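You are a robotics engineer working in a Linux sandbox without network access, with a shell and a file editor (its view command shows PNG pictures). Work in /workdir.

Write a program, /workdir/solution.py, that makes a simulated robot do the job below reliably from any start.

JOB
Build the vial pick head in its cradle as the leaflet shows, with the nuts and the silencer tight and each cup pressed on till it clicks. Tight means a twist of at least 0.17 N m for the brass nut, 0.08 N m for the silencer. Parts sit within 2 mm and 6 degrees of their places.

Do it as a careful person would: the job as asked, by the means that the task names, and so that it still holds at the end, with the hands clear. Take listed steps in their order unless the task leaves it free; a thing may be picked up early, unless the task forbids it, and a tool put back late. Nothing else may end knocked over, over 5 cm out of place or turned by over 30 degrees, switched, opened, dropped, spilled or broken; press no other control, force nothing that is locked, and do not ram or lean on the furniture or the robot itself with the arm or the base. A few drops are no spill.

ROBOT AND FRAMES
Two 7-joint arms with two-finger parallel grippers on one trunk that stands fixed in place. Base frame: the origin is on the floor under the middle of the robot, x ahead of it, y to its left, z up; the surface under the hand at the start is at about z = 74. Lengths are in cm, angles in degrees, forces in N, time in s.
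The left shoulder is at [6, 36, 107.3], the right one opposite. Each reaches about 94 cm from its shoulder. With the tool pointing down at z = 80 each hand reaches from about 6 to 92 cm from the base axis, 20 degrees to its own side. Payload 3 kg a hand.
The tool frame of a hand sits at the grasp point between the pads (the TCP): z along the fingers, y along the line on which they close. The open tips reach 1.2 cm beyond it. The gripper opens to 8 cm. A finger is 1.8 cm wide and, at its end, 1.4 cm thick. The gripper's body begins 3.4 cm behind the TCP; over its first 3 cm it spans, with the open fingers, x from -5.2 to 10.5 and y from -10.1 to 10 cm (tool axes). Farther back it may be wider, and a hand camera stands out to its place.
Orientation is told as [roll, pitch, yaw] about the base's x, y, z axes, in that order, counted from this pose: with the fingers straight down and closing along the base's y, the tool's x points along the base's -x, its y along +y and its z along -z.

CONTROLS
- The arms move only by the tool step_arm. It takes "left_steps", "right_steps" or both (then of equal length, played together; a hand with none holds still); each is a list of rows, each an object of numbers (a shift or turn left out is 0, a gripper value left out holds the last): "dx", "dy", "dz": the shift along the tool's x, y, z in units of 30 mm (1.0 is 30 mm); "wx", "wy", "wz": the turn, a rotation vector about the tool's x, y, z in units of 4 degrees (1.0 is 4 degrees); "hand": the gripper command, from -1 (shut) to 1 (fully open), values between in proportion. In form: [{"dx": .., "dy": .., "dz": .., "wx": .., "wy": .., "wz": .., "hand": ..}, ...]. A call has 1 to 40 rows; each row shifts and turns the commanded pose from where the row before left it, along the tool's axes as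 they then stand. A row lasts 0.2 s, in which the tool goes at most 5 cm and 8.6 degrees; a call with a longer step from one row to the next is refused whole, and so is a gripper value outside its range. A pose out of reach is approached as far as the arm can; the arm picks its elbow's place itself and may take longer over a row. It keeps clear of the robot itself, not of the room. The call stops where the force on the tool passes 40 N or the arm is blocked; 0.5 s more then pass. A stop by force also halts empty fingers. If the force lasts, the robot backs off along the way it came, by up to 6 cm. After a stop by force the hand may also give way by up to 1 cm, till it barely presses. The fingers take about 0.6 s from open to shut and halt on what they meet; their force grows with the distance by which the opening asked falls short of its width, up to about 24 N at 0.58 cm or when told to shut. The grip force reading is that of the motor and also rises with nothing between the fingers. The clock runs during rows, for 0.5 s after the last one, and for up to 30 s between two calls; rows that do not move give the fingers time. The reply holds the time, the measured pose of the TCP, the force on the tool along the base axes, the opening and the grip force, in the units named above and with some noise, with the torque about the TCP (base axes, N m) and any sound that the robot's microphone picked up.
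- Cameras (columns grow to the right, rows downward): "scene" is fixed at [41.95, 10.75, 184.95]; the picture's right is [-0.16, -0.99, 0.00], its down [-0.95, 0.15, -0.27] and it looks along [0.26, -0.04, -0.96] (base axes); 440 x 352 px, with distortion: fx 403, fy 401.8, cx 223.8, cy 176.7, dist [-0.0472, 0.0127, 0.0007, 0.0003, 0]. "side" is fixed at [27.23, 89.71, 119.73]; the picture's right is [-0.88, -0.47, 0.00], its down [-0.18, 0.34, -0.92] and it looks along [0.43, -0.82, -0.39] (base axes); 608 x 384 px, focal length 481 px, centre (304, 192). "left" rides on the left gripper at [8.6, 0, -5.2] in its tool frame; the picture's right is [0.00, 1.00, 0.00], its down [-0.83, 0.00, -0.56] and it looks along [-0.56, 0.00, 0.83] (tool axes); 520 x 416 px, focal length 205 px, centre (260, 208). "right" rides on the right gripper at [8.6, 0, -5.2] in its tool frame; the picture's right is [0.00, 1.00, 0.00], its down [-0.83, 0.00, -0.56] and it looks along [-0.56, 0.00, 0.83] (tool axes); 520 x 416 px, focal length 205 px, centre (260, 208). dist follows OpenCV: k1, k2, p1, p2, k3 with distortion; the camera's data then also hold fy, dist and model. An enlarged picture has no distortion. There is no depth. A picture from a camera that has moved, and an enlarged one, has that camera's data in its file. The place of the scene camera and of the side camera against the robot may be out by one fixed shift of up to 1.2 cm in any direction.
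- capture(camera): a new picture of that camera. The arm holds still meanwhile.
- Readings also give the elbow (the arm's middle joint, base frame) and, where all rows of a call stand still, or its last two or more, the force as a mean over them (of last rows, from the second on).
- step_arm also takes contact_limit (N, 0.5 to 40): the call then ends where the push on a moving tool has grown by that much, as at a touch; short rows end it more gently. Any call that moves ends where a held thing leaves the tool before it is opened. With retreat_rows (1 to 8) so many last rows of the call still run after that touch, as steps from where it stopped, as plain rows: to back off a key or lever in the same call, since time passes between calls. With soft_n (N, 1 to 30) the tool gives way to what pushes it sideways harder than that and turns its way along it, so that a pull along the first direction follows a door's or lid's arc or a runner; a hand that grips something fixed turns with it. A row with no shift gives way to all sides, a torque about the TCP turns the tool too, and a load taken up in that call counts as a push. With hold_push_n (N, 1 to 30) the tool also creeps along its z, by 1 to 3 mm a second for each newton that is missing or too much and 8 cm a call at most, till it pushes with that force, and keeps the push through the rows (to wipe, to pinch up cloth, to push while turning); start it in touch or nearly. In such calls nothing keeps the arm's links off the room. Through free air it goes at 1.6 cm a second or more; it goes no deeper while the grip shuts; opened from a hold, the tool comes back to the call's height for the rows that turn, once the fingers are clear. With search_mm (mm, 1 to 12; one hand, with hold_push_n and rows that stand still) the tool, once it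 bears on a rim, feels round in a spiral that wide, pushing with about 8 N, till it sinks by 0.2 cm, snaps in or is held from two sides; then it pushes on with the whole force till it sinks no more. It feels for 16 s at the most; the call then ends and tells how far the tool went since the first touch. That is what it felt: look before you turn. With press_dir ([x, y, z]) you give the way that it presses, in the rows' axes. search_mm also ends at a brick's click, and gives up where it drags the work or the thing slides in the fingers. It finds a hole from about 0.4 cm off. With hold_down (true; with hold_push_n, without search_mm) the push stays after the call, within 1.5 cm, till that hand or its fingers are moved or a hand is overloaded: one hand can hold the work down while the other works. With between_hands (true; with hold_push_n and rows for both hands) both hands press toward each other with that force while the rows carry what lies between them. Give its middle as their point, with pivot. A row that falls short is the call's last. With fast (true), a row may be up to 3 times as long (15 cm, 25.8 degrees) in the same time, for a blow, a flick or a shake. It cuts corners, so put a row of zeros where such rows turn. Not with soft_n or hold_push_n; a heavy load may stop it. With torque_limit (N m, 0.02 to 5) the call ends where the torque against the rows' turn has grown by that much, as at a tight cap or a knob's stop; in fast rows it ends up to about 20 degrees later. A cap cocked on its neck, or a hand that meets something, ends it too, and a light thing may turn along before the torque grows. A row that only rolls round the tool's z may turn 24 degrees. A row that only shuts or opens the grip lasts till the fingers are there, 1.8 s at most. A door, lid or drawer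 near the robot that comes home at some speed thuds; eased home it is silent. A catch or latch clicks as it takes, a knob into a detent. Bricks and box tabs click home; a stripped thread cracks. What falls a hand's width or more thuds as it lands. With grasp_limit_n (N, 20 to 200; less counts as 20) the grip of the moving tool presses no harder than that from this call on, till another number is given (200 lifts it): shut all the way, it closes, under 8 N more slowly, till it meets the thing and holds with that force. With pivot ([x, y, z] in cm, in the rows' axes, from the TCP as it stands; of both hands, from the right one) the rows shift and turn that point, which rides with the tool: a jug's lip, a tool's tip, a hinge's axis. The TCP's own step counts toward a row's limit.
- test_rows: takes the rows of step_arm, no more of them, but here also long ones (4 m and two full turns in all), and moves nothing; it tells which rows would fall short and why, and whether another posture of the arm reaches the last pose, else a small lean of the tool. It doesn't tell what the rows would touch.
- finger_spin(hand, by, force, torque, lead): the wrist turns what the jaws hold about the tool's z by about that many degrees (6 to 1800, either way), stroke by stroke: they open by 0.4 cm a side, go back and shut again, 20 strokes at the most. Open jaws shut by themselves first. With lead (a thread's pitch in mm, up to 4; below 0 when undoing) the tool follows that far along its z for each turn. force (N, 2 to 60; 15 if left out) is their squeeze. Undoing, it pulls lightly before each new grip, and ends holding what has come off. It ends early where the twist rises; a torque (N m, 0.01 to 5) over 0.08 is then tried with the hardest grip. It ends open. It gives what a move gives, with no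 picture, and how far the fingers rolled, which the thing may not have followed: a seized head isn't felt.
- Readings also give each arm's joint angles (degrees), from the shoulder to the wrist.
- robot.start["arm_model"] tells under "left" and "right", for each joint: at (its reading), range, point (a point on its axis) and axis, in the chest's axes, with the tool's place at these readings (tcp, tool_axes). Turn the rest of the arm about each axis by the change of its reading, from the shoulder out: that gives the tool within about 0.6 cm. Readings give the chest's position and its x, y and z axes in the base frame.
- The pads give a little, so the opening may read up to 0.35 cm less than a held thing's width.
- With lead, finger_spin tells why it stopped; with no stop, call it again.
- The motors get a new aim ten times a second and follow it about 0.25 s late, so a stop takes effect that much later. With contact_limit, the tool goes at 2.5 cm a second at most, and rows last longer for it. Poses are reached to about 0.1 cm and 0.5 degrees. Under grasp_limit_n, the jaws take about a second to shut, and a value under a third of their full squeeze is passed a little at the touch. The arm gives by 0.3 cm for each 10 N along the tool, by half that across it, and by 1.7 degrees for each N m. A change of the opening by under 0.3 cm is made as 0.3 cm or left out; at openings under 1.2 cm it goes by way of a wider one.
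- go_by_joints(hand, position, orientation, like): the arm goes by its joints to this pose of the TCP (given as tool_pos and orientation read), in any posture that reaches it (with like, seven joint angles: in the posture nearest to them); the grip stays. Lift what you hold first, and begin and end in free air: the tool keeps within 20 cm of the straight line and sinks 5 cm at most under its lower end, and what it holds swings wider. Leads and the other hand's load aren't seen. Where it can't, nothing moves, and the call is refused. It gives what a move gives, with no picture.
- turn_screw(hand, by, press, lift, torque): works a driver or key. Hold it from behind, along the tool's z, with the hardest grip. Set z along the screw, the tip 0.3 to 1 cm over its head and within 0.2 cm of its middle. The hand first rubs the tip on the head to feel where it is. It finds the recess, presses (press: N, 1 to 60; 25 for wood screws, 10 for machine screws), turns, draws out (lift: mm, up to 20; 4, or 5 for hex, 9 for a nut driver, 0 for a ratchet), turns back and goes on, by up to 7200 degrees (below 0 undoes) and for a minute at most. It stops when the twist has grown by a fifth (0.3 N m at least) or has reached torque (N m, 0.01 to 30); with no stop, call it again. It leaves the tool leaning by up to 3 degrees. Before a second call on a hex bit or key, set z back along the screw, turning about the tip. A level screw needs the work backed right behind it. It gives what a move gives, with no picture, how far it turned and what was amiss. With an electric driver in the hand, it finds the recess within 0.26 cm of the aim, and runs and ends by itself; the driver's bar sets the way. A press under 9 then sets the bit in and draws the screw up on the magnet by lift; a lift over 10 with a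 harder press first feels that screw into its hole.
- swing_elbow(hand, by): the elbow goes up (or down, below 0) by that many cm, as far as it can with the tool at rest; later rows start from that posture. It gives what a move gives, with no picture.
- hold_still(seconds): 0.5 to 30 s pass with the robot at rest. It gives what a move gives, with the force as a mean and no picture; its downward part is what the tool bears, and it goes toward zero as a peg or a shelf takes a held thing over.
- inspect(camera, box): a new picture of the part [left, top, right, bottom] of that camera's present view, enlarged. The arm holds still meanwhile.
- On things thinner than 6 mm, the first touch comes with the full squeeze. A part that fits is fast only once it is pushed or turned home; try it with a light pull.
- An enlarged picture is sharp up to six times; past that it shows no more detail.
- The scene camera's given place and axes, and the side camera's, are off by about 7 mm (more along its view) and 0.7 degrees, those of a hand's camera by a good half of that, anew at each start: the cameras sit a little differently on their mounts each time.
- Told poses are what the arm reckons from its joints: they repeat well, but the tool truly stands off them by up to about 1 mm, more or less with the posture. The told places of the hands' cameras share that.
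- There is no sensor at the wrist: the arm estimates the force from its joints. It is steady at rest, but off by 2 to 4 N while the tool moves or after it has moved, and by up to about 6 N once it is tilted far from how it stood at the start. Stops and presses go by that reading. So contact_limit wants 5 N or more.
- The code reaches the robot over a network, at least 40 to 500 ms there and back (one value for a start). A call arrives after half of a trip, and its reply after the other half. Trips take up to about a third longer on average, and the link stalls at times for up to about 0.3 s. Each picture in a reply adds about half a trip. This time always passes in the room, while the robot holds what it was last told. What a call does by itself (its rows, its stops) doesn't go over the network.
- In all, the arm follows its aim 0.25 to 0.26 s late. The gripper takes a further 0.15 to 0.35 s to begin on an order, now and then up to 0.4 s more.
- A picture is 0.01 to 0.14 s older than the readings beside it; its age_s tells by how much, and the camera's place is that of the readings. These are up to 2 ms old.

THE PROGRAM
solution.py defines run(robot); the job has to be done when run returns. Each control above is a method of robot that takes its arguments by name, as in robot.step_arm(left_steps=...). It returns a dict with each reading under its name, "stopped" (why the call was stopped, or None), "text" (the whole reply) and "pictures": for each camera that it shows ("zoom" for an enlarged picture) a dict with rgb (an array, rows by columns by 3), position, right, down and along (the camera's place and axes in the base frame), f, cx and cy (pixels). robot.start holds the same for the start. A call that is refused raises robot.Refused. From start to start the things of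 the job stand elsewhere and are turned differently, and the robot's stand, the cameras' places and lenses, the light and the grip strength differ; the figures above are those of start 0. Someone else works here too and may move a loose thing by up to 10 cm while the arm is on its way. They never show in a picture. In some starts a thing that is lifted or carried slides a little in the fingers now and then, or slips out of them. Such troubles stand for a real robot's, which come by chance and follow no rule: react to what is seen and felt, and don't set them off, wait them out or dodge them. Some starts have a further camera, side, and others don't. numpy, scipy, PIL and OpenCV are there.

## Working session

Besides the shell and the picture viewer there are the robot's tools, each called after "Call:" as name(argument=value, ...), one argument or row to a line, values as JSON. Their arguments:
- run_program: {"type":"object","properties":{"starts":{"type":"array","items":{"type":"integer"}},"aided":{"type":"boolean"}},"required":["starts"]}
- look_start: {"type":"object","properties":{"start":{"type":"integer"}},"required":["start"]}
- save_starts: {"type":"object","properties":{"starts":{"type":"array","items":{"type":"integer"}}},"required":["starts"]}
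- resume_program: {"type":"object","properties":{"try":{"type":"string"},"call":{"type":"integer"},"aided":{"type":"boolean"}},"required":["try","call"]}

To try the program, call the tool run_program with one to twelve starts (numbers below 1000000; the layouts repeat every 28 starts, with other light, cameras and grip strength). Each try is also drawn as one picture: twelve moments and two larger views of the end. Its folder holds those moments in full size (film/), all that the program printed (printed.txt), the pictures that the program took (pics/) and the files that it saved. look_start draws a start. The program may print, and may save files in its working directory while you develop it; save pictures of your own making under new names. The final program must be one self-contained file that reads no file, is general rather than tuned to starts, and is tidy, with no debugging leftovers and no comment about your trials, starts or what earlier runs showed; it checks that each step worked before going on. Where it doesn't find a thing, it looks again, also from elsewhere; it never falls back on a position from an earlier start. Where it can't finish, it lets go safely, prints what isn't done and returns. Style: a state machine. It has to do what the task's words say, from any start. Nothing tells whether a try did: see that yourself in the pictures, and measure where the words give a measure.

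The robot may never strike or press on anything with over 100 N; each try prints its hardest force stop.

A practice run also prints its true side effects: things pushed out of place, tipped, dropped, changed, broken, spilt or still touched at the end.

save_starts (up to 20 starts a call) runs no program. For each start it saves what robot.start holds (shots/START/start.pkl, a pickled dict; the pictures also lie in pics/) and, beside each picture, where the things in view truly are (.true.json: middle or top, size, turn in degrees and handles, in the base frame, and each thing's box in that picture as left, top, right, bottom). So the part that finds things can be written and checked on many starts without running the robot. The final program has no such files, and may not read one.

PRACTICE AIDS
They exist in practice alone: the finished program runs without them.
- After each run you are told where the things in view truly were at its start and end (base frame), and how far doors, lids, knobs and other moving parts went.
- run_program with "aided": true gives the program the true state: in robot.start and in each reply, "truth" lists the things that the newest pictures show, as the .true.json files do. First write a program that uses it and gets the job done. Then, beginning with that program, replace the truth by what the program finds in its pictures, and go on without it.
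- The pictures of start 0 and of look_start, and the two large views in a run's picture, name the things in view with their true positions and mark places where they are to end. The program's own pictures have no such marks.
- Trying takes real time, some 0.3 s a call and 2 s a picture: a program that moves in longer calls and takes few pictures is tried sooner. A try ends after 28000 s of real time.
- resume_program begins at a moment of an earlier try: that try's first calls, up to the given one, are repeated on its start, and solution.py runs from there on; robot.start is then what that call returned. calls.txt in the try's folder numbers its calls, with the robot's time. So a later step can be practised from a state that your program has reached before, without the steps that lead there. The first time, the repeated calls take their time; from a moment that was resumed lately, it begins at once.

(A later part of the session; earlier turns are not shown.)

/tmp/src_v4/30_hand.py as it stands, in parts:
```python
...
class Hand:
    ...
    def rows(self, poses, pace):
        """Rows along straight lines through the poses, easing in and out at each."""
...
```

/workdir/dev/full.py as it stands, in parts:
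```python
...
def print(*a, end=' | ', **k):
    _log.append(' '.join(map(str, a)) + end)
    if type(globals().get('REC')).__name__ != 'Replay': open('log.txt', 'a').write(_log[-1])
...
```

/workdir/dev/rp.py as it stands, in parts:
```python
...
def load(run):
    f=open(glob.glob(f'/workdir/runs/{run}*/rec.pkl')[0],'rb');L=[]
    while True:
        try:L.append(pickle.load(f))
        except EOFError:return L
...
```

Call:
run_program(
  starts=[8,4],
  aided=true,
)

```text
start 8: the program ran to its end; ended at 1402 s after 629 calls; force stops 2, the hardest at 40 N; side effects: none; picture: runs/023_start8/film.png
truly, at the start (base frame, cm): red keeper plate middle [80.7, 43.1, 74.5], turned -76.0 degrees; cup stem middle [63.1, 44.2, 77.1], turned -55.0 degrees; yellow spacer middle [65.7, -1.7, 74.9], turned -83.0 degrees; cup stem middle [65.3, 41.1, 77.1], turned -55.0 degrees; yellow spacer middle [58.5, -5.3, 74.9], turned -91.0 degrees; cup stem middle [67.5, 38.0, 77.1], turned -55.0 degrees; yellow spacer middle [61.6, -14.7, 74.9], turned -107.0 degrees; cup stem middle [69.7, 34.9, 77.1], turned -55.0 degrees; yellow spacer middle [61.1, -19.6, 74.9], turned -77.0 degrees; cup stem middle [71.9, 31.8, 77.1], turned -55.0 degrees; yellow spacer middle [60.7, -27.9, 74.9], turned -118.0 degrees; silencer middle [60.9, 47.3, 77.1], turned -55.0 degrees; suction cup middle [60.1, -10.4, 75.0], turned -117.0 degrees; suction cup middle [80.7, -13.7, 75.0], turned -54.0 degrees; suction cup middle [69.8, -18.1, 75.0], turned -122.0 degrees; suction cup middle [69.1, -26.4, 75.0], turned -102.0 degrees
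truly, at the end (base frame, cm): red keeper plate middle [77.1, 11.9, 79.5], turned -90.0 degrees; cup stem middle [77.1, 16.9, 79.9], turned -124.0 degrees; yellow spacer middle [77.0, 9.4, 80.9], turned -143.0 degrees; cup stem middle [77.1, 14.5, 79.9], turned -135.0 degrees; yellow spacer middle [77.0, 11.9, 80.9], turned -121.0 degrees; cup stem middle [77.0, 11.9, 79.9], turned -135.0 degrees; yellow spacer middle [77.1, 14.5, 80.9], turned -137.0 degrees; cup stem middle [77.0, 9.5, 79.9], turned -136.0 degrees; yellow spacer middle [77.1, 16.9, 80.9], turned -107.0 degrees; cup stem middle [77.0, 7.0, 79.9], turned -135.0 degrees; yellow spacer middle [77.1, 7.0, 80.9], turned -147.0 degrees; silencer middle [77.0, -1.4, 80.0], turned -6.0 degrees; suction cup middle [77.1, 16.9, 82.8], turned -146.0 degrees; suction cup middle [77.0, 11.9, 82.8], turned -85.0 degrees; suction cup middle [77.0, 9.5, 82.8], turned -175.0 degrees; suction cup middle [77.0, 7.0, 82.8], turned 170.0 degrees
filled 19 pressed [0.09 0.01 1.21] [-7.6, 3.7, 20.8] snap | [627 1397s confirm] confirm cup -5.0 [ 0.08 -0.02  0.06] 0.95 | [628 1397s finish] 19 of 19 parts are fitted. | calls 629 cpu 47 {'step_arm': (440, 1053), 'capture': (12, 13), 'hold_still': (64, 70), 'inspect': (105, 103), 'finger_spin': (8, 588)} |

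start 4: the program ran to its end; ended at 1664 s after 653 calls; force stops 0; side effects: none; picture: runs/023_start4/film.png
truly, at the start (base frame, cm): red keeper plate middle [93.8, 32.6, 74.5], turned -121.0 degrees; cup stem middle [61.8, 36.0, 77.1], turned -79.0 degrees; yellow spacer middle [74.3, -12.8, 74.9], turned -74.0 degrees; cup stem middle [62.5, 32.3, 77.1], turned -79.0 degrees; yellow spacer middle [62.0, -7.9, 74.9], turned -118.0 degrees; cup stem middle [63.2, 28.5, 77.1], turned -79.0 degrees; yellow spacer middle [63.6, -12.6, 74.9], turned -118.0 degrees; cup stem middle [64.0, 24.8, 77.1], turned -79.0 degrees; yellow spacer middle [75.3, -25.4, 74.9], turned -100.0 degrees; cup stem middle [64.7, 21.1, 77.1], turned -79.0 degrees; yellow spacer middle [64.5, -34.1, 74.9], turned -83.0 degrees; silencer middle [61.0, 39.7, 77.1], turned -79.0 degrees; suction cup middle [63.3, -1.2, 75.0], turned -88.0 degrees; suction cup middle [68.6, -8.9, 75.0], turned -62.0 degrees; suction cup middle [81.3, -23.0, 75.0], turned -78.0 degrees; suction cup middle [64.9, -17.1, 75.0], turned -89.0 degrees
truly, at the end (base frame, cm): red keeper plate middle [77.1, 12.0, 79.5], turned -90.0 degrees; cup stem middle [77.1, 16.9, 79.9], turned -119.0 degrees; yellow spacer middle [77.1, 11.9, 80.9], turned -144.0 degrees; cup stem middle [77.1, 14.4, 79.9], turned -128.0 degrees; yellow spacer middle [77.1, 14.4, 80.9], turned -148.0 degrees; cup stem middle [77.1, 11.9, 79.9], turned -128.0 degrees; yellow spacer middle [77.1, 16.9, 80.9], turned -148.0 degrees; cup stem middle [77.0, 9.4, 79.9], turned -129.0 degrees; yellow spacer middle [77.1, 9.4, 80.9], turned 160.0 degrees; cup stem middle [77.0, 6.9, 79.9], turned -129.0 degrees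; yellow spacer middle [77.1, 6.9, 80.9], turned -154.0 degrees; silencer middle [77.0, -1.5, 80.0], turned -20.0 degrees; suction cup middle [77.1, 11.9, 82.8], turned -124.0 degrees; suction cup middle [77.1, 16.9, 82.8], turned -72.0 degrees; suction cup middle [77.1, 14.4, 82.8], turned -70.0 degrees; suction cup middle [77.0, 6.9, 82.8], turned -146.0 degrees
filled 19 sed [ 0.08 -0.03  1.27] [-10.5, 1.0, 17.7] snap | [651 1658s confirm] confirm cup -5.0 [ 0.04  0.01 -0.05] 0.89 | [652 1658s finish] 19 of 19 parts are fitted. | calls 653 cpu 60 {'step_arm': (459, 1411), 'capture': (15, 22), 'hold_still': (64, 95), 'inspect': (107, 138), 'finger_spin': (8, 696)} |
```

```bash
cd /workdir; cat runs/023_start8/log.txt | cut -c1-900
```

```text
[0 0s calibrate] [57 87s survey] note spacer [58.46 -5.25 74.88] 0 -132 1.0 | note spacer [ 60.73 -27.86  74.88] 0 85 1.0 | note spacer [ 61.11 -19.59  74.88] 0 96 1.0 | note spacer [ 61.56 -14.73  74.88] 0 -176 1.0 | note spacer [65.68 -1.69 74.88] 0 179 1.0 | note nut [ 79.46 -24.15  75.03] 0 83 1.0 | note nut [ 90.08 -11.11  75.03] 0 -173 1.0 | note cup [ 60.11 -10.4   75.01] 0 -138 1.0 | note cup [ 69.13 -26.42  75.01] 0 139 1.0 | note cup [ 69.83 -18.05  75.01] 0 168 1.0 | note cup [ 79.44 -18.22  75.01] 0 173 1.0 | note cup [ 80.66 -13.66  75.01] 0 141 0.99 | 
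[71 94s gather] pick spacer 0 1.0 | [77 111s relay] hold [-0.05  0.02  0.04] 0.3 0.98 | [84 123s survey] 
[84 123s gather] pick cup 0 1.0 | [91 135s relay] hold [-0.01  0.02  0.05] 0.0 0.9 | [98 147s survey] 
[98 147s gather] pick cup 0 1.0 | [105 160s relay] hold [-0.04  0.03  0.02] 0.2 0.93 | [112 172s survey] 
[112 172s gather] pick nut 0 0.96 | [118 183s relay] hold [ 0.    0.03 -0.01] 0.1 0.98 | [125 195s survey] 
[125 195s gather] pick cup 0 1.0 | [131 206s relay] hold [-0.03  0.03 -0.02] 0.1 0.76 | [138 218s survey] 
[138 218s gather] pick cup 0 1.0 | [145 230s relay] hold [-0.03  0.02 -0.01] 0.0 0.9 | [152 243s survey] 
[152 243s gather] pick nut 0 0.91 | [158 260s relay] hold [-0.01 -0.   -0.06] 0.3 0.53 | [165 273s survey] 
[165 273s gather] 
[165 273s fetch] pick stem 0 0.81 | [173 294s insert] hold [ 0.01 -0.01 -0.  ] 0.1 0.91 | mouth [-0.03 -0.01  0.  ] | short -0.01 | [180 308s confirm] confirm stem 5.0 [ 0.03 -0.01 -0.  ] 0.9 | 
[181 308s fetch] pick stem 0 0.85 | [187 321s insert] hold [ 0.02 -0.01 -0.03] 0.6 0.88 | mouth [-0.    0.02  0.  ] | short 0.02 | [194 335s confirm] confirm stem 2.5 [-0.01 -0.01 -0.01] 0.87 | 
[195 335s fetch] pick stem 0 0.83 | [201 348s insert] hold [ 0.02 -0.01  0.01] 0.3 0.88 | mouth [0.   0.02 0.  ] | short -0.03 | [208 362s confirm] confirm stem 0.0 [ 0.01 -0.   -0.01] 0.9 | 
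[209 362s fetch] pick stem 0 0.84 | [215 375s insert] hold [ 0.03 -0.01 -0.09] 0.4 0.9 | mouth [-0.    0.02  0.  ] | short 0.01 | [222 390s confirm] confirm stem -2.5 [ 0.02  0.   -0.04] 0.87 | 
[223 390s fetch] pick stem 0 0.83 | [229 402s insert] hold [ 0.03 -0.01 -0.01] 0.1 0.83 | mouth [ 0.01 -0.    0.  ] | short -0.01 | [236 417s confirm] confirm stem -5.0 [ 0.04  0.   -0.07] 0.89 | 
[237 417s fetch] [244 429s insert] plate [-0.01 -0.01 -0.  ] [ 0.01 -1.   -0.  ] 0.98 | short -0.01 | [251 444s confirm] confirm keeper plate 0.0 [ 0.08 -0.04  0.03] 0.89 | 
[252 444s fetch] pick nut 0 0.99 | [258 455s insert] hold [ 0.01 -0.01  0.02] 0.1 0.98 | mouth [-0.05 -0.06  0.  ] | short 0.57 | [264 465s fasten] spin 1040.0 None [77.01  3.03 81.75]  | spin 900.0 None [77.01  3.13 81.34]  | spin 236.0 the twist at the wrist rose to the torque asked for [77.03  3.16 81.66]  | 
FREE [(-100.1, -0.02), (-100.6, -0.02), (-101.1, -0.02), (-101.6, -0.02), (-102.1, -0.01), (-102.6, -0.04), (-103.1, -0.03), (-103.6, -0.05), (-104.1, -0.04), (-104.6, -0.03), (-105.1, -0.03), (-105.6, -0.05), (-106.1, -0.04), (-106.6, -0.05)] | 
GRIP 41.1 [(-106.6, 0.13), (-106.9, 0.13), (-107.6, 0.18), (-107.8, 0.15), (-108.4, 0.2), (-109.1, 0.27), (-109.6, 0.17), (-109.8, 0.11), (-110.4, 0.26), (-111.0, 0.31), (-111.6, 0.28), (-111.8, 0.1), (-112.3, 0.2), (-112.9, 0.28), (-113.5, 0.29), (-114.0, 0.31), (-114.3, 0.1), (-114.8, 0.19), (-115.3, 0.24), (-115.8, 0.22), (-116.4, 0.24), (-117.0, 0.26)]  | [312 666s confirm] confirm nut 9.0 [-0.04  0.01 -0.01] 0.74 | 
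[313 666s fetch] pick nut 0 0.99 | [319 678s insert] hold [ 0.01 -0.01  0.  ] 0.1 0.98 | mouth [0.09 0.03 0.  ] | short 0.62 | [326 689s fasten] spin 1030.0 None [76.98 21.21 81.65]  | spin 900.0 None [76.93 21.24 81.23]  | spin 302.0 the twist at the wrist rose to the torque asked for [77.05 21.15 81.54]  | 
FREE [(-99.1, 0.14), (-99.6, 0.13), (-100.5, 0.1), (-101.0, 0.06), (-101.5, 0.0), (-102.0, 0.04), (-102.5, 0.01), (-103.0, 0.01), (-103.5, 0.0), (-104.0, -0.01), (-104.5, -0.02), (-105.0, -0.07), (-105.5, -0.07), (-106.0, -0.09)] | 
GRIP 40.6 [(-106.1, 0.03), (-106.3, 0.08), (-106.9, 0.16), (-107.6, 0.22), (-107.9, 0.23), (-108.4, 0.29), (-109.0, 0.2), (-109.3, 0.1), (-109.9, 0.24), (-110.4, 0.29), (-111.0, 0.28), (-111.3, 0.12), (-111.8, 0.23), (-112.3, 0.24), (-112.9, 0.3), (-113.4, 0.33), (-114.0, 0.21), (-114.2, 0.07), (-114.7, 0.15), (-115.3, 0.18), (-116.0, 0.27), (-116.5, 0.26)]  | [374 896s confirm] confirm nut -9.0 [ 0.05 -0.02 -0.1 ] 0.8 | 
[375 896s fetch] pick silencer 0 1.0 | [381 911s relay] hold [-0.04  0.01 -0.05] 0.1 0.96 | [388 923s survey] 
[388 923s gather] 
[388 923s fetch] pick silencer 0 1.0 | [395 939s insert] hold [-0.04  0.02  0.03] 0.2 0.96 | mouth [-0.07 -0.01  0.  ] | short 0.3 | [400 948s fasten] spin 1080.0 None [76.96 -1.39 81.42]  | spin 312.0 the twist at the wrist rose to the torque asked for [77.02 -1.47 81.41]  | 
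FREE [(-20.8, -0.02), (-21.3, -0.01), (-21.8, 0.12), (-22.3, 0.11), (-22.8, 0.06), (-23.3, -0.02), (-23.8, 0.03), (-24.3, 0.09), (-24.8, 0.05), (-25.3, 0.06), (-25.8, 0.18), (-26.3, 0.16), (-26.8, 0.14), (-27.3, 0.15)] | 
GRIP 40.9 [(-27.5, 0.25), (-28.0, 0.25), (-28.4, 0.2), (-28.9, 0.19), (-29.3, 0.19), (-29.7, 0.26), (-30.0, 0.5), (-30.3, 0.52), (-30.7, 0.57), (-31.6, 0.49), (-32.0, 0.55), (-32.4, 0.5), (-32.8, 0.48), (-33.3, 0.56), (-33.8, 0.48), (-34.3, 0.59), (-34.8, 0.45), (-35.4, 0.45), (-36.0, 0.46), (-36.5, 0.42), (-37.0, 0.36), (-37.5, 0.33)]  | [446 1087s confirm] confirm silencer 13.4 [-0.01 -0.05 -0.07] 1.0 | 
[447 1087s fetch] pick spacer 0 1.0 | [454 1103s insert] hold [-0.03 -0.01  0.03] 0.2 1.0 | mouth [-0.   -0.08  0.  ] | short -0.04 | [462 1117s confirm] confirm spacer 5.0 [ 0.01 -0.   -0.  ] 0.75 | 
[463 1117s fetch] pick spacer 0 1.0 | [469 1129s insert] hold [-0.02 -0.01  0.05] 0.4 0.93 | mouth [ 0.  -0.1  0. ] | short -0.05 | [476 1143s confirm] confirm spacer 2.5 [ 0.05 -0.02  0.03] 0.69 | 
[477 1143s fetch] pick spacer 0 1.0 | [483 1154s insert] hold [-0.03 -0.01 -0.03] 0.8 0.75 | mouth [ 0.04 -0.07  0.  ] | short 1.64 | short 0.01 | [492 1172s confirm] confirm spacer 0.0 [ 0.06 -0.03  0.05] 0.7 | 
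[493 1172s fetch] pick spacer 0 1.0 | [499 1184s insert] hold [-0.02 -0.01  0.04] 0.1 0.84 | mouth [ 0.05 -0.05  0.  ] | short -0.05 | [506 1199s confirm] confirm spacer -2.5 [ 0.08 -0.   -0.04] 0.68 | 
[507 1199s fetch] pick spacer 0 1.0 | [513 1212s insert] hold [-0.03 -0.01 -0.02] 0.1 0.9 | mouth [ 0.06 -0.04  0.  ] | short -0.0 | [520 1227s confirm] confirm spacer -5.0 [ 0.11 -0.02  0.  ] 0.8 | 
[521 1227s fetch] pick cup 0 0.0 | fetch: a cup is not where it was seen | [524 1233s recover] [526 1236s survey] note cup [68.39 14.33 75.01] 0 -166 0.99 | 
[529 1238s gather] 
[529 1238s fetch] pick cup 0 1.0 | [536 1250s insert] hold [-0.02 -0.01 -0.04] 0.3 0.97 | mouth [-0.   -0.06  0.  ] | short 0.11 | [543 1263s fasten] pressed [ 0.07 -0.05  1.21] [-8.9, 3.4, 22.7] snap | [548 1270s confirm] confirm cup 5.0 [-0.02 -0.01  0.  ] 1.0 | 
[549 1270s fetch] pick cup 0 1.0 | [556 1282s insert] hold [-0.01 -0.01 -0.01] 0.1 0.92 | mouth [-0.01 -0.06  0.  ] | short 0.1 | [563 1294s fasten] pressed [ 0.18 -0.04  1.23] [-4.8, 2.0, 20.2] snap | [568 1301s confirm] confirm cup 2.5 [ 0.01 -0.01  0.1 ] 0.93 | 
[569 1301s fetch] pick cup 0 1.0 | [576 1313s insert] hold [-0.01 -0.01 -0.02] 0.4 0.9 | mouth [ 0.02 -0.07  0.  ] | short 0.06 | [583 1326s fasten] pressed [ 0.13 -0.01  1.21] [-4.2, 2.4, 21.4] snap | [588 1333s confirm] confirm cup 0.0 [ 0.02 -0.01  0.08] 0.94 | 
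[589 1333s fetch] pick cup 0 1.0 | [596 1345s insert] hold [-0.   -0.01  0.  ] 0.3 0.83 | mouth [ 0.08 -0.04  0.  ] | short 0.16 | [603 1359s fasten] pressed [ 0.1  -0.    1.22] [-4.1, 1.4, 19.8] snap | [608 1365s confirm] confirm cup -2.5 [ 0.06 -0.    0.03] 0.94 | 
[609 1365s fetch] pick cup 0 1.0 | [615 1376s insert] hold [-0.   -0.01 -0.  ] 0.1 0.81 | mouth [ 0.09 -0.05  0.  ] | short 0.14 | [622 1390s fasten] pressed [0.09 0.01 1.21] [-7.6, 3.7, 20.8] snap | [627 1397s confirm] confirm cup -5.0 [ 0.08 -0.02  0.06] 0.95 | [628 1397s finish] 19 of 19 parts are fitted. | calls 629 cpu 47 {'step_arm': (440, 1053), 'capture': (12, 13), 'hold_still': (64, 70), 'inspect': (105, 103), 'finger_spin': (8, 588)} | 
```

View /workdir/runs/023_start8/film.png

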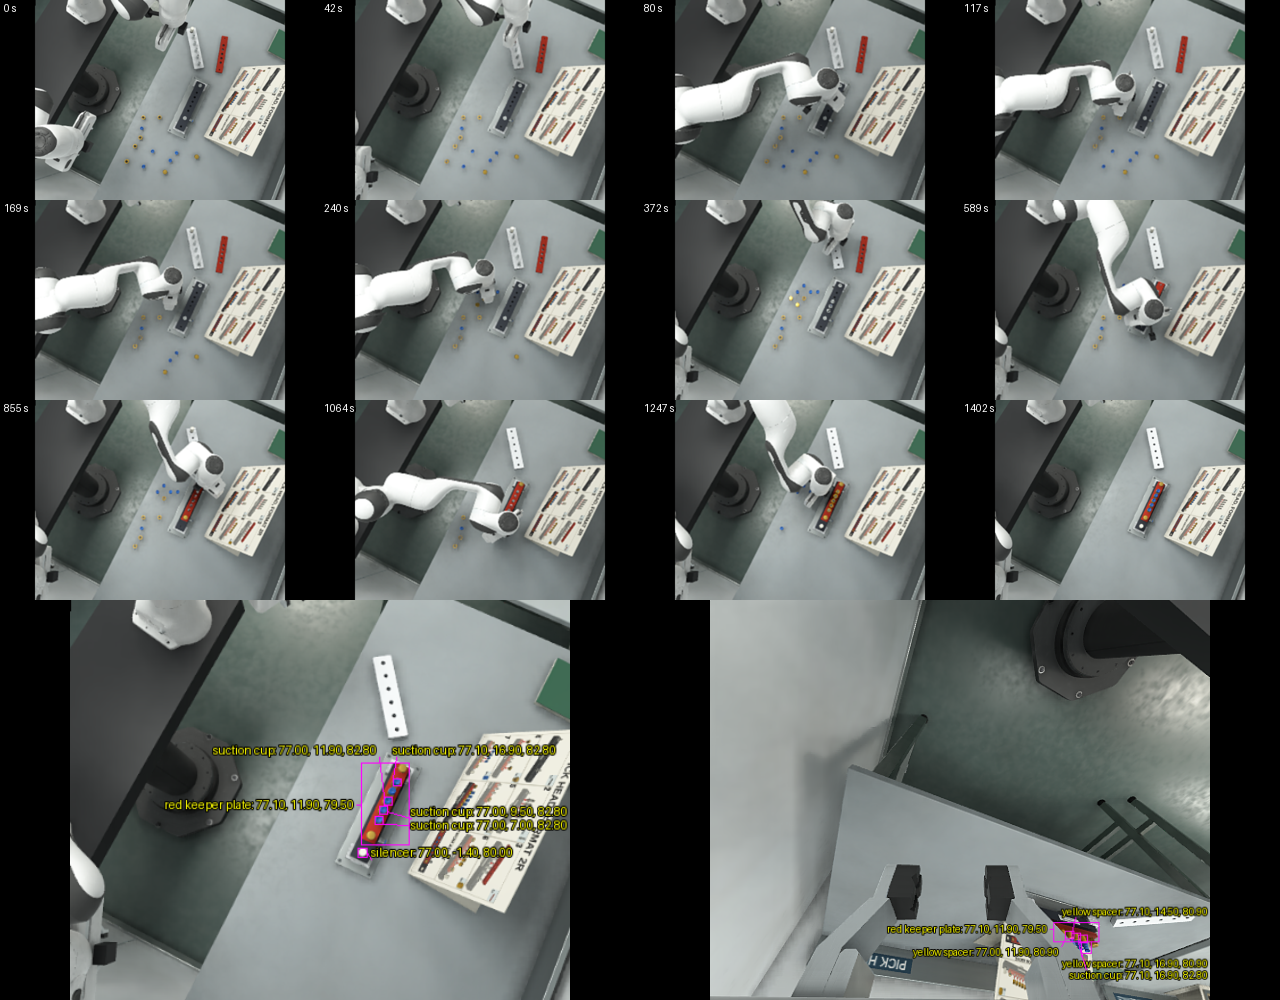

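```bash
cd /workdir; cat runs/023_start4/log.txt | cut -c1-700 | grep -v "pick stem"; grep -n -i "stop" runs/023_start8/calls.txt | head; cd dev; python3 - <<'E'
import pickle
for run in ('023_start8','023_start4'):
    f=open(f'../runs/{run}/rec.pkl','rb'); n=0
    while True:
        try: name,kw,r=pickle.load(f)
        except EOFError: break
        if isinstance(r,dict) and r.get('stopped') and 'contact_limit' not in kw:
            print(run,n,name,{k:(v if 'steps' not in k else len(v)) for k,v in kw.items()}, r['stopped'], r.get('left_force'))
        n+=1
E
```

```text
[0 0s calibrate] [57 103s survey] note spacer [61.9  -7.85 74.96] 0 -175 1.0 | note spacer [ 63.51 -12.58  74.96] 0 160 1.0 | note spacer [ 64.41 -34.08  74.96] 0 65 1.0 | note nut [ 73.32 -18.79  75.11] 0 -34 0.99 | note spacer [ 74.25 -12.83  74.96] 0 111 1.0 | note spacer [ 75.2  -25.36  74.96] 0 71 1.0 | note nut [ 82.29 -16.15  75.11] 0 162 1.0 | note cup [63.22 -1.2  75.09] 0 -119 1.0 | note cup [ 64.86 -17.12  75.09] 0 173 1.0 | note cup [68.53 -8.94 75.08] 0 -177 1.0 | note cup [ 76.87 -29.15  75.08] 0 152 1.0 | note cup [ 81.22 -22.97  75.08] 0 139 1.0 | 
[71 111s gather] pick spacer 0 0.0 | gather: a spacer is not where it was seen | [74 128s recover] [76 132s survey] note spacer [ 68.12 -38.96  74.96] 0 105 1.0 | 
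[79 134s gather] pick cup 0 1.0 | [85 149s relay] hold [-0.04  0.02  0.04] 0.1 0.99 | [92 162s survey] 
[92 162s gather] pick spacer 0 1.0 | [98 177s relay] hold [-0.05  0.01  0.03] 0.1 1.0 | [105 192s survey] 
[105 192s gather] pick nut 0 0.97 | [111 207s relay] hold [-0.    0.01  0.02] 0.2 0.96 | [118 221s survey] 
[118 221s gather] pick spacer 0 1.0 | [124 234s relay] hold [-0.06  0.01  0.02] 0.3 1.0 | [131 248s survey] 
[131 248s gather] pick cup 0 1.0 | [137 262s relay] hold [-0.04  0.02  0.01] 0.0 0.9 | [144 277s survey] 
[144 277s gather] pick spacer 0 1.0 | [150 290s relay] hold [-0.04  0.01  0.04] 0.1 0.99 | [157 304s survey] 
[157 304s gather] pick cup 0 1.0 | [163 318s relay] hold [-0.03  0.03  0.02] 0.2 0.78 | [170 333s survey] 
[170 333s gather] pick nut 0 1.0 | [176 346s relay] hold [-0.01  0.01  0.  ] 0.3 0.99 | [183 360s survey] 
[183 360s gather] 
[256 520s fetch] [260 538s survey] 
[262 541s gather] 
[262 541s fetch] [266 561s survey] 
[268 564s gather] 
[268 564s fetch] [275 582s insert] plate [-0.05 -0.04  0.  ] [ 0. -1.  0.] 0.99 | short 0.02 | [282 600s confirm] confirm keeper plate 0.0 [0.06 0.03 0.01] 0.87 | 
[283 600s fetch] pick nut 0 0.96 | [289 614s insert] hold [ 0.   -0.04  0.02] 0.5 0.98 | mouth [-0.04 -0.01  0.  ] | short 0.6 | [295 626s fasten] spin 1040.0 None [76.94  2.85 82.15]  | spin 900.0 None [76.91  2.8  81.79]  | spin 236.0 the twist at the wrist rose to the torque asked for [76.86  2.72 81.93]  | 
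FREE [(-106.9, -0.07), (-107.4, -0.15), (-107.9, -0.14), (-108.4, -0.2), (-108.9, -0.32), (-109.4, -0.2), (-109.9, -0.11), (-110.4, -0.14), (-110.9, -0.13), (-111.4, -0.2), (-111.9, -0.13), (-112.4, -0.23), (-112.9, -0.11), (-113.4, -0.23)] | 
GRIP 33.9 [(-113.6, -0.1), (-113.9, -0.1), (-114.3, -0.1), (-115.2, 0.0), (-115.5, -0.02), (-115.9, 0.06), (-116.3, 0.04), (-117.2, 0.15), (-117.5, 0.12), (-117.8, 0.16), (-118.5, 0.15), (-118.9, 0.06), (-119.2, 0.11), (-120.0, 0.01), (-120.3, -0.01), (-121.0, 0.1), (-121.3, 0.09), (-121.9, 0.13), (-122.3, 0.1), (-122.9, 0.12), (-123.2, 0.09), (-123.9, 0.07)]  | [343 839s confirm] confirm nut 9.0 [-0.06  0.02  0.02] 0.79 | 
[344 839s fetch] pick nut 0 0.96 | [350 854s insert] hold [ 0.   -0.04 -0.  ] 0.3 0.96 | mouth [0.   0.03 0.  ] | short 0.6 | [358 869s fasten] spin 1030.0 None [76.91 20.79 82.11]  | spin 900.0 None [76.89 20.82 81.76]  | spin 234.0 the twist at the wrist rose to the torque asked for [76.94 20.82 81.68]  | 
FREE [(-40.0, -0.1), (-40.5, -0.16), (-41.0, -0.31), (-41.5, -0.11), (-42.0, -0.26), (-42.5, -0.36), (-43.0, -0.24), (-43.5, -0.25), (-44.0, -0.14), (-44.5, -0.33), (-45.0, -0.26), (-45.5, -0.33), (-46.0, -0.2), (-46.5, -0.35)] | 
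GRIP 34.0 [(-46.7, -0.21), (-47.0, -0.13), (-47.8, 0.03), (-48.1, -0.06), (-48.8, 0.14), (-49.1, 0.0), (-49.8, 0.0), (-50.1, -0.06), (-50.7, 0.21), (-51.0, 0.07), (-51.7, 0.17), (-52.0, 0.02), (-52.7, 0.21), (-52.9, 0.13), (-53.6, 0.02), (-54.2, -0.03), (-54.5, -0.07), (-55.1, 0.02), (-55.7, -0.07), (-56.0, -0.16), (-56.7, -0.16), (-56.9, -0.17)]  | [406 1088s confirm] confirm nut -9.0 [ 0.01 -0.01  0.01] 0.82 | 
[407 1088s fetch] pick silencer 0 0.99 | [413 1104s relay] hold [-0.04 -0.04 -0.02] 0.1 0.92 | [420 1117s survey] 
[420 1117s gather] 
[420 1117s fetch] pick silencer 0 1.0 | [427 1135s insert] hold [-0.04  0.01  0.  ] 0.2 0.94 | mouth [-0.05 -0.04  0.  ] | short 0.33 | [435 1150s fasten] spin 1070.0 None [77.03 -1.48 81.53]  | spin 364.0 the twist at the wrist rose to the torque asked for [76.94 -1.49 81.51]  | 
FREE [(99.6, -0.2), (99.1, -0.43), (98.5, -0.31), (98.0, -0.26), (97.6, -0.25), (97.1, -0.28), (96.6, -0.18), (96.0, -0.09), (95.6, -0.25), (95.1, -0.25), (94.6, -0.31), (94.1, -0.29), (93.6, -0.32), (93.1, -0.38)] | 
GRIP 33.8 [(92.7, -0.43), (92.3, -0.32), (91.8, -0.35), (91.3, -0.43), (90.7, -0.29), (90.4, -0.29), (89.9, -0.35), (89.3, -0.36), (88.8, -0.34), (88.4, -0.39), (88.0, -0.25), (87.3, -0.22), (87.0, -0.26), (86.5, -0.14), (86.1, -0.15), (85.1, -0.22), (84.9, -0.16), (84.6, -0.1), (84.2, -0.25), (83.8, -0.19), (83.4, 0.13), (82.9, 0.16)]  | [481 1310s confirm] confirm silencer 13.4 [ 0.01  0.01 -0.04] 1.0 | 
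[482 1310s fetch] pick spacer 0 1.0 | [489 1329s insert] hold [-0.04 -0.04  0.03] 0.2 0.97 | mouth [-0.04 -0.02  0.  ] | short -0.01 | [496 1345s confirm] confirm spacer 5.0 [ 0.02 -0.02  0.02] 0.79 | 
[497 1345s fetch] pick spacer 0 1.0 | [503 1359s insert] hold [-0.04 -0.03  0.02] 0.3 0.91 | mouth [-0.03 -0.    0.  ] | short -0.0 | [510 1376s confirm] confirm spacer 2.5 [ 0.   -0.02  0.02] 0.74 | 
[511 1376s fetch] pick spacer 0 1.0 | [517 1389s insert] hold [-0.03 -0.04  0.01] 0.6 0.75 | mouth [-0.01 -0.03  0.  ] | short 0.01 | [524 1405s confirm] confirm spacer 0.0 [ 0.02 -0.02  0.02] 0.73 | 
[525 1405s fetch] pick spacer 0 1.0 | [531 1420s insert] hold [-0.03 -0.03  0.01] 0.5 0.96 | mouth [ 0.04 -0.04  0.  ] | short 1.58 | short -0.02 | [540 1440s confirm] confirm spacer -2.5 [ 0.06 -0.01 -0.03] 0.74 | 
[541 1440s fetch] pick spacer 0 1.0 | [547 1454s insert] hold [-0.03 -0.03  0.01] 0.1 0.88 | mouth [0.05 0.01 0.  ] | short -0.03 | [554 1471s confirm] confirm spacer -5.0 [ 0.07 -0.02  0.01] 0.83 | 
[555 1471s fetch] pick cup 0 1.0 | [561 1485s insert] hold [-0.03 -0.04 -0.01] 0.2 0.92 | mouth [-0.01 -0.05  0.  ] | short 0.11 | [568 1500s fasten] pressed [ 0.11 -0.    1.26] [-6.3, 3.9, 19.2] snap | [573 1508s confirm] confirm cup 5.0 [-0.05 -0.01  0.02] 1.0 | 
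[574 1508s fetch] pick cup 0 1.0 | [580 1521s insert] hold [-0.   -0.04  0.05] 0.9 0.8 | mouth [-0.01 -0.02  0.  ] | short 0.11 | [587 1536s fasten] pressed [ 0.05 -0.03  1.28] [-6.7, 2.4, 18.0] snap | [592 1545s confirm] confirm cup 2.5 [ 0.02 -0.01  0.04] 0.93 | 
[593 1545s fetch] pick cup 0 1.0 | [599 1558s insert] hold [-0.01 -0.05 -0.01] 0.1 0.8 | mouth [ 0.03 -0.03  0.  ] | short 0.12 | [607 1574s fasten] pressed [ 0.19 -0.01  1.29] [-7.4, 3.5, 18.8] snap | [612 1582s confirm] confirm cup 0.0 [ 0.01 -0.01  0.04] 0.91 | 
[613 1582s fetch] pick cup 0 1.0 | [619 1596s insert] hold [-0.01 -0.04 -0.01] 0.7 0.74 | mouth [ 0.04 -0.02  0.  ] | short 0.09 | [627 1612s fasten] pressed [ 0.06 -0.02  1.27] [-6.6, 1.0, 17.4] snap | [632 1621s confirm] confirm cup -2.5 [ 0.02 -0.01  0.04] 0.88 | 
[633 1621s fetch] pick cup 0 1.0 | [639 1634s insert] hold [-0.   -0.04  0.06] 0.1 0.8 | mouth [ 0.04 -0.03  0.  ] | short 0.11 | [646 1650s fasten] pressed [ 0.08 -0.03  1.27] [-10.5, 1.0, 17.7] snap | [651 1658s confirm] confirm cup -5.0 [ 0.04  0.01 -0.05] 0.89 | [652 1658s finish] 19 of 19 parts are fitted. | calls 653 cpu 60 {'step_arm': (459, 1411), 'capture': (15, 22), 'hold_still': (64, 95), 'inspect': (107, 138), 'finger_spin': (8, 696)} | 
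023_start8 89 step_arm {'right_steps': 1} stopped in row 1 (right hand): the held thing left the tool; the commanded pose is now the measured one [0.2, -0.5, 0.2]
023_start8 103 step_arm {'right_steps': 1} stopped in row 1 (right hand): the force on the tool passed its limit at 40 N (the readings are from after the stop); the commanded pose is now the measured one [-0.6, 1.1, 0.6]
023_start8 143 step_arm {'right_steps': 1} stopped in row 1 (right hand): the held thing left the tool; the commanded pose is now the measured one [0.4, 0.1, -0.2]
023_start8 269 finger_spin {'hand': 'left', 'by': 1800, 'force': 15, 'torque': 0.25, 'lead': 1.0} the twist at the wrist rose to the torque asked for [-0.9, -0.6, 1.0]
023_start8 331 finger_spin {'hand': 'left', 'by': 1800, 'force': 15, 'torque': 0.25, 'lead': 1.0} the twist at the wrist rose to the torque asked for [0.6, 0.2, 1.1]
023_start8 403 finger_spin {'hand': 'right', 'by': 1800, 'force': 15, 'torque': 0.13, 'lead': 0.907} the twist at the wrist rose to the torque asked for [1.5, 0.4, 0.6]
023_start8 489 step_arm {'left_steps': 2, 'hold_push_n': 10, 'search_mm': 4, 'press_dir': [0.006981260297961553, -0.0, 0.9999756307053951]} stopped in row 2 (left hand): it sank and bears again, or is held from two sides; the commanded pose is now the measured one [-1.0, 0.1, 3.4]
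023_start8 534 step_arm {'left_steps': 1} stopped in row 1 (left hand): the force on the tool passed its limit at 40 N (the readings are from after the stop); the commanded pose is now the measured one [1.4, -0.1, 2.1]
023_start8 554 step_arm {'left_steps': 1} stopped in row 1 (left hand): the held thing left the tool; the commanded pose is now the measured one [0.8, -0.3, 1.1]
023_start8 574 step_arm {'left_steps': 1} stopped in row 1 (left hand): the held thing left the tool; the commanded pose is now the measured one [-0.5, 0.0, 1.4]
023_start8 595 step_arm {'left_steps': 1} stopped in row 1 (left hand): the held thing left the tool; the commanded pose is now the measured one [-0.5, 1.4, 1.6]
023_start4 300 finger_spin {'hand': 'left', 'by': 1800, 'force': 15, 'torque': 0.25, 'lead': 1.0} the twist at the wrist rose to the torque asked for [-1.6, -1.0, -2.1]
023_start4 363 finger_spin {'hand': 'left', 'by': 1800, 'force': 15, 'torque': 0.25, 'lead': 1.0} the twist at the wrist rose to the torque asked for [-2.0, 0.3, -2.3]
023_start4 438 finger_spin {'hand': 'right', 'by': 1800, 'force': 15, 'torque': 0.13, 'lead': 0.907} the twist at the wrist rose to the torque asked for [-0.6, 0.3, -2.0]
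023_start4 537 step_arm {'left_steps': 2, 'hold_push_n': 10, 'search_mm': 4, 'press_dir': [0.003490651415223732, 2.168404344971009e-19, 0.9999939076577904]} stopped in row 2 (left hand): it sank and bears again, or is held from two sides; the commanded pose is now the measured one [-2.1, -1.4, -0.4]
```

```bash
cd /workdir/dev; cat cl; ./cl 023_start8 87-91 220; echo; ./cl 023_start8 101-105 220; echo; ./cl 023_start8 532-536 220; echo;  ./cl 023_start8 552-556 220; python3 - <<'E'
import pickle
f=open(f'../runs/023_start8/rec.pkl','rb'); n=0
while True:
    try: name,kw,r=pickle.load(f)
    except EOFError: break
    if n in (103,534): print(kw, r['text'])
    n+=1
E
```

```text
#!/bin/bash
cd /workdir/dev; python3 rp.py $1 -t -n $2 | sed "s/step_a //; s/'left_steps'/L/; s/'right_steps'/R/; s/'contact_limit'/cl/; s/stopped in row [0-9]* (\w* hand)=.*//" | grep -v -e hold_s | cut -c1-${3:-200}
87 inspect {}
88 132s {R: 14, cl: 9} [69.1, -26.34, 75.31] [0.0, -0.2, 10.0] F [-0.5, 0.1, 0.8] w 2.81 0.0 
89 134s {R: 1} [69.07, -26.32, 75.35] [0.0, -0.2, 10.0] F [0.1, -0.7, 0.1] w 1.03 29.1 stopped in row 1 (right hand): the held thing left the tool; 
90 134s {R: 1} [69.08, -26.33, 75.36] [0.0, -0.2, 10.0] F [0.2, -0.7, 0.2] w 1.03 29.2 
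91 135s {R: 1} [69.07, -26.34, 76.1] [0.0, -0.2, 10.0] F [-0.1, 0.3, -0.7] w 1.03 28.8 

101 inspect {}
102 156s {R: 14, cl: 9} [69.81, -18.03, 75.36] [0.2, -0.1, 19.8] F [0.3, 0.7, -1.1] w 2.83 0.1 
103 157s {R: 1} [69.82, -18.03, 75.53] [0.2, -0.2, 19.8] F [1.4, 0.6, -1.7] w 1.0 27.2 stopped in row 1 (right hand): the force on the tool passed  stops so far=1, the hardest at 40 N 
104 159s {R: 1} [69.79, -18.04, 75.51] [0.2, -0.1, 19.8] F [0.9, 0.2, -2.0] w 1.27 6.7  stops so far=1, the hardest at 40 N
105 160s {R: 1} [69.84, -18.03, 76.32] [0.2, -0.2, 19.8] F [0.7, 0.3, -2.2] w 1.27 7.2  stops so far=1, the hardest at 40 N

532 inspect {}
533 1247s {L: 14, cl: 9} [68.37, 14.27, 75.36] [-0.1, 0.2, -10.0] F [0.5, -0.1, 1.5] w 2.78 0.0  stops so far=1, the hardest at 40 N
534 1248s {L: 1} [68.42, 14.2, 75.5] [-0.1, 0.1, -10.1] F [1.4, -0.1, 2.1] w 1.03 31.7 stopped in row 1 (left hand): the force on the tool passed i stops so far=2, the hardest at 40 N 
535 1250s {L: 1} [68.39, 14.21, 75.48] [-0.1, 0.1, -10.1] F [1.1, 0.1, 1.4] w 1.27 6.4  stops so far=2, the hardest at 40 N
536 1250s {L: 1} [68.38, 14.23, 76.26] [-0.1, 0.1, -10.1] F [0.4, -0.3, 0.4] w 1.27 6.3  stops so far=2, the hardest at 40 N

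552 inspect {}
553 1279s {L: 15, cl: 9} [65.07, 12.57, 75.3] [0.0, 0.0, -40.0] F [0.7, -0.1, 0.9] w 2.81 0.1  stops so far=2, the hardest at 40 N
554 1280s {L: 1} [65.07, 12.57, 75.32] [0.0, 0.0, -40.0] F [0.8, -0.3, 1.1] w 1.03 29.4 stopped in row 1 (left hand): the held thing left the tool;  stops so far=2, the hardest at 40 N 
555 1281s {L: 1} [65.07, 12.57, 75.32] [0.0, 0.0, -40.0] F [0.8, -0.3, 1.2] w 1.03 30.4  stops so far=2, the hardest at 40 N
556 1282s {L: 1} [65.07, 12.6, 76.14] [0.0, 0.0, -40.0] F [0.4, -0.5, 0.2] w 1.03 29.7  stops so far=2, the hardest at 40 N
{'right_steps': [{'hand': -0.6925}]} time_s: 157.3
left_tool_pos: [39.98, 40.0, 101.45]
left_orientation: [0.1, 0.3, -25.1]
left_force: [-0.6, 1.1, 0.6]
left_mean force: [-0.66, 0.9, 0.86]
left_wrist_torque: [-0.07, 0.13, 0.04]
left_gripper_width: 7.99
left_grip_force: 0.1
left_joint angles: [-9.1, -33.1, 2.5, 159.3, 1.4, 54.0, -32.8]
left_elbow: [-4.2, 33.99, 138.29]
right_tool_pos: [69.82, -18.03, 75.53]
right_orientation: [0.2, -0.2, 19.8]
right_force: [1.4, 0.6, -1.7]
right_mean force: [-0.07, 0.6, -0.05]
right_wrist_torque: [-0.04, -0.02, 0.12]
right_gripper_width: 1.0
right_grip_force: 27.2
right_joint angles: [13.3, 46.8, 2.5, 98.3, -2.8, 34.9, -2.4]
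right_elbow: [33.8, -28.99, 122.9]
right joints allow a turn about the tool's z of: [150.0, -240.0]
chest position: [0.02, -0.01, 107.32]
chest axes: [[1.0, 0.0, -0.0001], [0.0, 1.0, 0.0], [0.0001, 0.0, 1.0]]
stops so far: 1, the hardest at 40 N
stopped in row 1 (right hand): the force on the tool passed its limit at 40 N (the readings are from after the stop); the commanded pose is now the measured one
{'left_steps': [{'hand': -0.6925}]} time_s: 1248.3
left_tool_pos: [68.42, 14.2, 75.5]
left_orientation: [-0.1, 0.1, -10.1]
left_force: [1.4, -0.1, 2.1]
left_mean force: [0.12, -0.07, 2.95]
left_wrist_torque: [0.0, 0.31, 0.1]
left_gripper_width: 1.03
left_grip_force: 31.7
left_joint angles: [19.8, 46.6, -0.6, 98.6, 0.9, 34.9, 8.5]
left_elbow: [32.98, 26.41, 123.03]
right_tool_pos: [39.92, -39.92, 101.23]
right_orientation: [0.4, 0.1, 24.8]
right_force: [2.4, 0.4, -0.5]
right_mean force: [2.53, 0.31, -0.7]
right_wrist_torque: [0.16, 0.23, -0.02]
right_gripper_width: 3.08
right_grip_force: 0.0
right_joint angles: [-65.8, -57.6, 56.4, 155.8, 47.5, 73.0, -69.7]
right_elbow: [2.3, -11.08, 128.09]
left joints allow a turn about the tool's z of: [250.0, -140.0]
chest position: [0.02, -0.01, 107.32]
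chest axes: [[1.0, 0.0, -0.0001], [0.0, 1.0, 0.0], [0.0001, 0.0, 1.0]]
stops so far: 2, the hardest at 40 N
stopped in row 1 (left hand): the force on the tool passed its limit at 40 N (the readings are from after the stop); the commanded pose is now the measured one
```

```bash
cd /workdir/dev; python3 - <<'E'
import pickle,glob
for run in ('017_start0','018_start0','018_start7','019_start0','019_start7','023_start8','023_start4'):
    f=open(f'../runs/{run}/rec.pkl','rb'); n=0; prev=None
    print(run)
    while True:
        try: name,kw,r=pickle.load(f)
        except EOFError: break
        if name=='step_arm' and isinstance(r,dict):
            h='left' if 'left_steps' in kw else 'right'; rows=kw[h+'_steps']
            if len(rows)==1 and 'hand' in rows[0] and 0.8<(rows[0]['hand']+1)*4<1.6:
                print('  ',n,h[0],round((rows[0]['hand']+1)*4,2),r[h+'_tool_pos'][2],r[h+'_gripper_width'],r[h+'_grip_force'],(r['stopped'] or '')[28:60], {k:v for k,v in kw.items() if 'steps' not in k} or '')
        n+=1
E
```

```text
017_start0
   109 l 1.35 75.34 1.4 4.0  
   119 r 1.35 75.3 1.4 3.6  
   132 l 1.35 75.33 1.4 3.5  
018_start0
018_start7
019_start0
   89 r 1.3 75.35 1.33 9.2  
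   116 r 1.3 75.33 1.36 2.1 ): the held thing left the tool; 
   130 r 1.3 75.23 1.4 2.9  
   156 r 1.3 75.27 1.36 3.1  
   404 l 1.3 75.62 1.29 5.6 : the held thing left the tool;  
   423 l 1.3 75.33 1.29 8.4  
   444 l 1.3 75.23 1.36 4.3  
   463 l 1.3 75.26 1.36 4.1  
   483 l 1.3 75.24 1.09 24.0 : the held thing left the tool;  
019_start7
   102 r 1.3 75.44 1.41 2.8  
   116 r 1.3 75.42 1.36 2.9  
   129 r 1.3 75.4 1.36 3.8  
   417 l 1.3 75.44 1.26 0.0 : the held thing left the tool;  
   427 l 1.3 75.45 1.36 2.9  
   446 l 1.3 75.42 1.39 3.5  
   465 l 1.3 75.43 1.39 3.4  
   484 l 1.3 75.42 1.39 3.1  
   503 l 1.3 75.42 1.39 3.4  
023_start8
   89 r 1.23 75.35 1.03 29.1 ): the held thing left the tool; 
   90 r 1.23 75.36 1.03 29.2  
   103 r 1.23 75.53 1.0 27.2 ): the force on the tool passed  
   104 r 1.23 75.51 1.27 6.7  
   130 r 1.23 75.31 1.32 5.2  
   143 r 1.23 75.34 1.03 29.7 ): the held thing left the tool; 
   144 r 1.23 75.34 1.03 28.9  
   534 l 1.23 75.5 1.03 31.7 : the force on the tool passed i 
   535 l 1.23 75.48 1.27 6.4  
   554 l 1.23 75.32 1.03 29.4 : the held thing left the tool;  
   555 l 1.23 75.32 1.03 30.4  
   574 l 1.23 75.29 1.03 29.0 : the held thing left the tool;  
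   575 l 1.23 75.29 1.03 28.7  
   594 l 1.23 75.29 1.13 33.8  
   614 l 1.23 75.36 1.32 4.7  
023_start4
   84 r 1.23 75.51 1.37 4.0  
   136 r 1.23 75.34 1.37 3.7  
   162 r 1.23 75.42 1.37 3.6  
   560 l 1.23 75.41 1.33 4.0  
   579 l 1.23 75.45 1.33 4.6  
   598 l 1.23 75.36 1.33 4.4  
   618 l 1.23 75.45 1.33 4.6  
   638 l 1.23 75.39 1.33 4.6  
```

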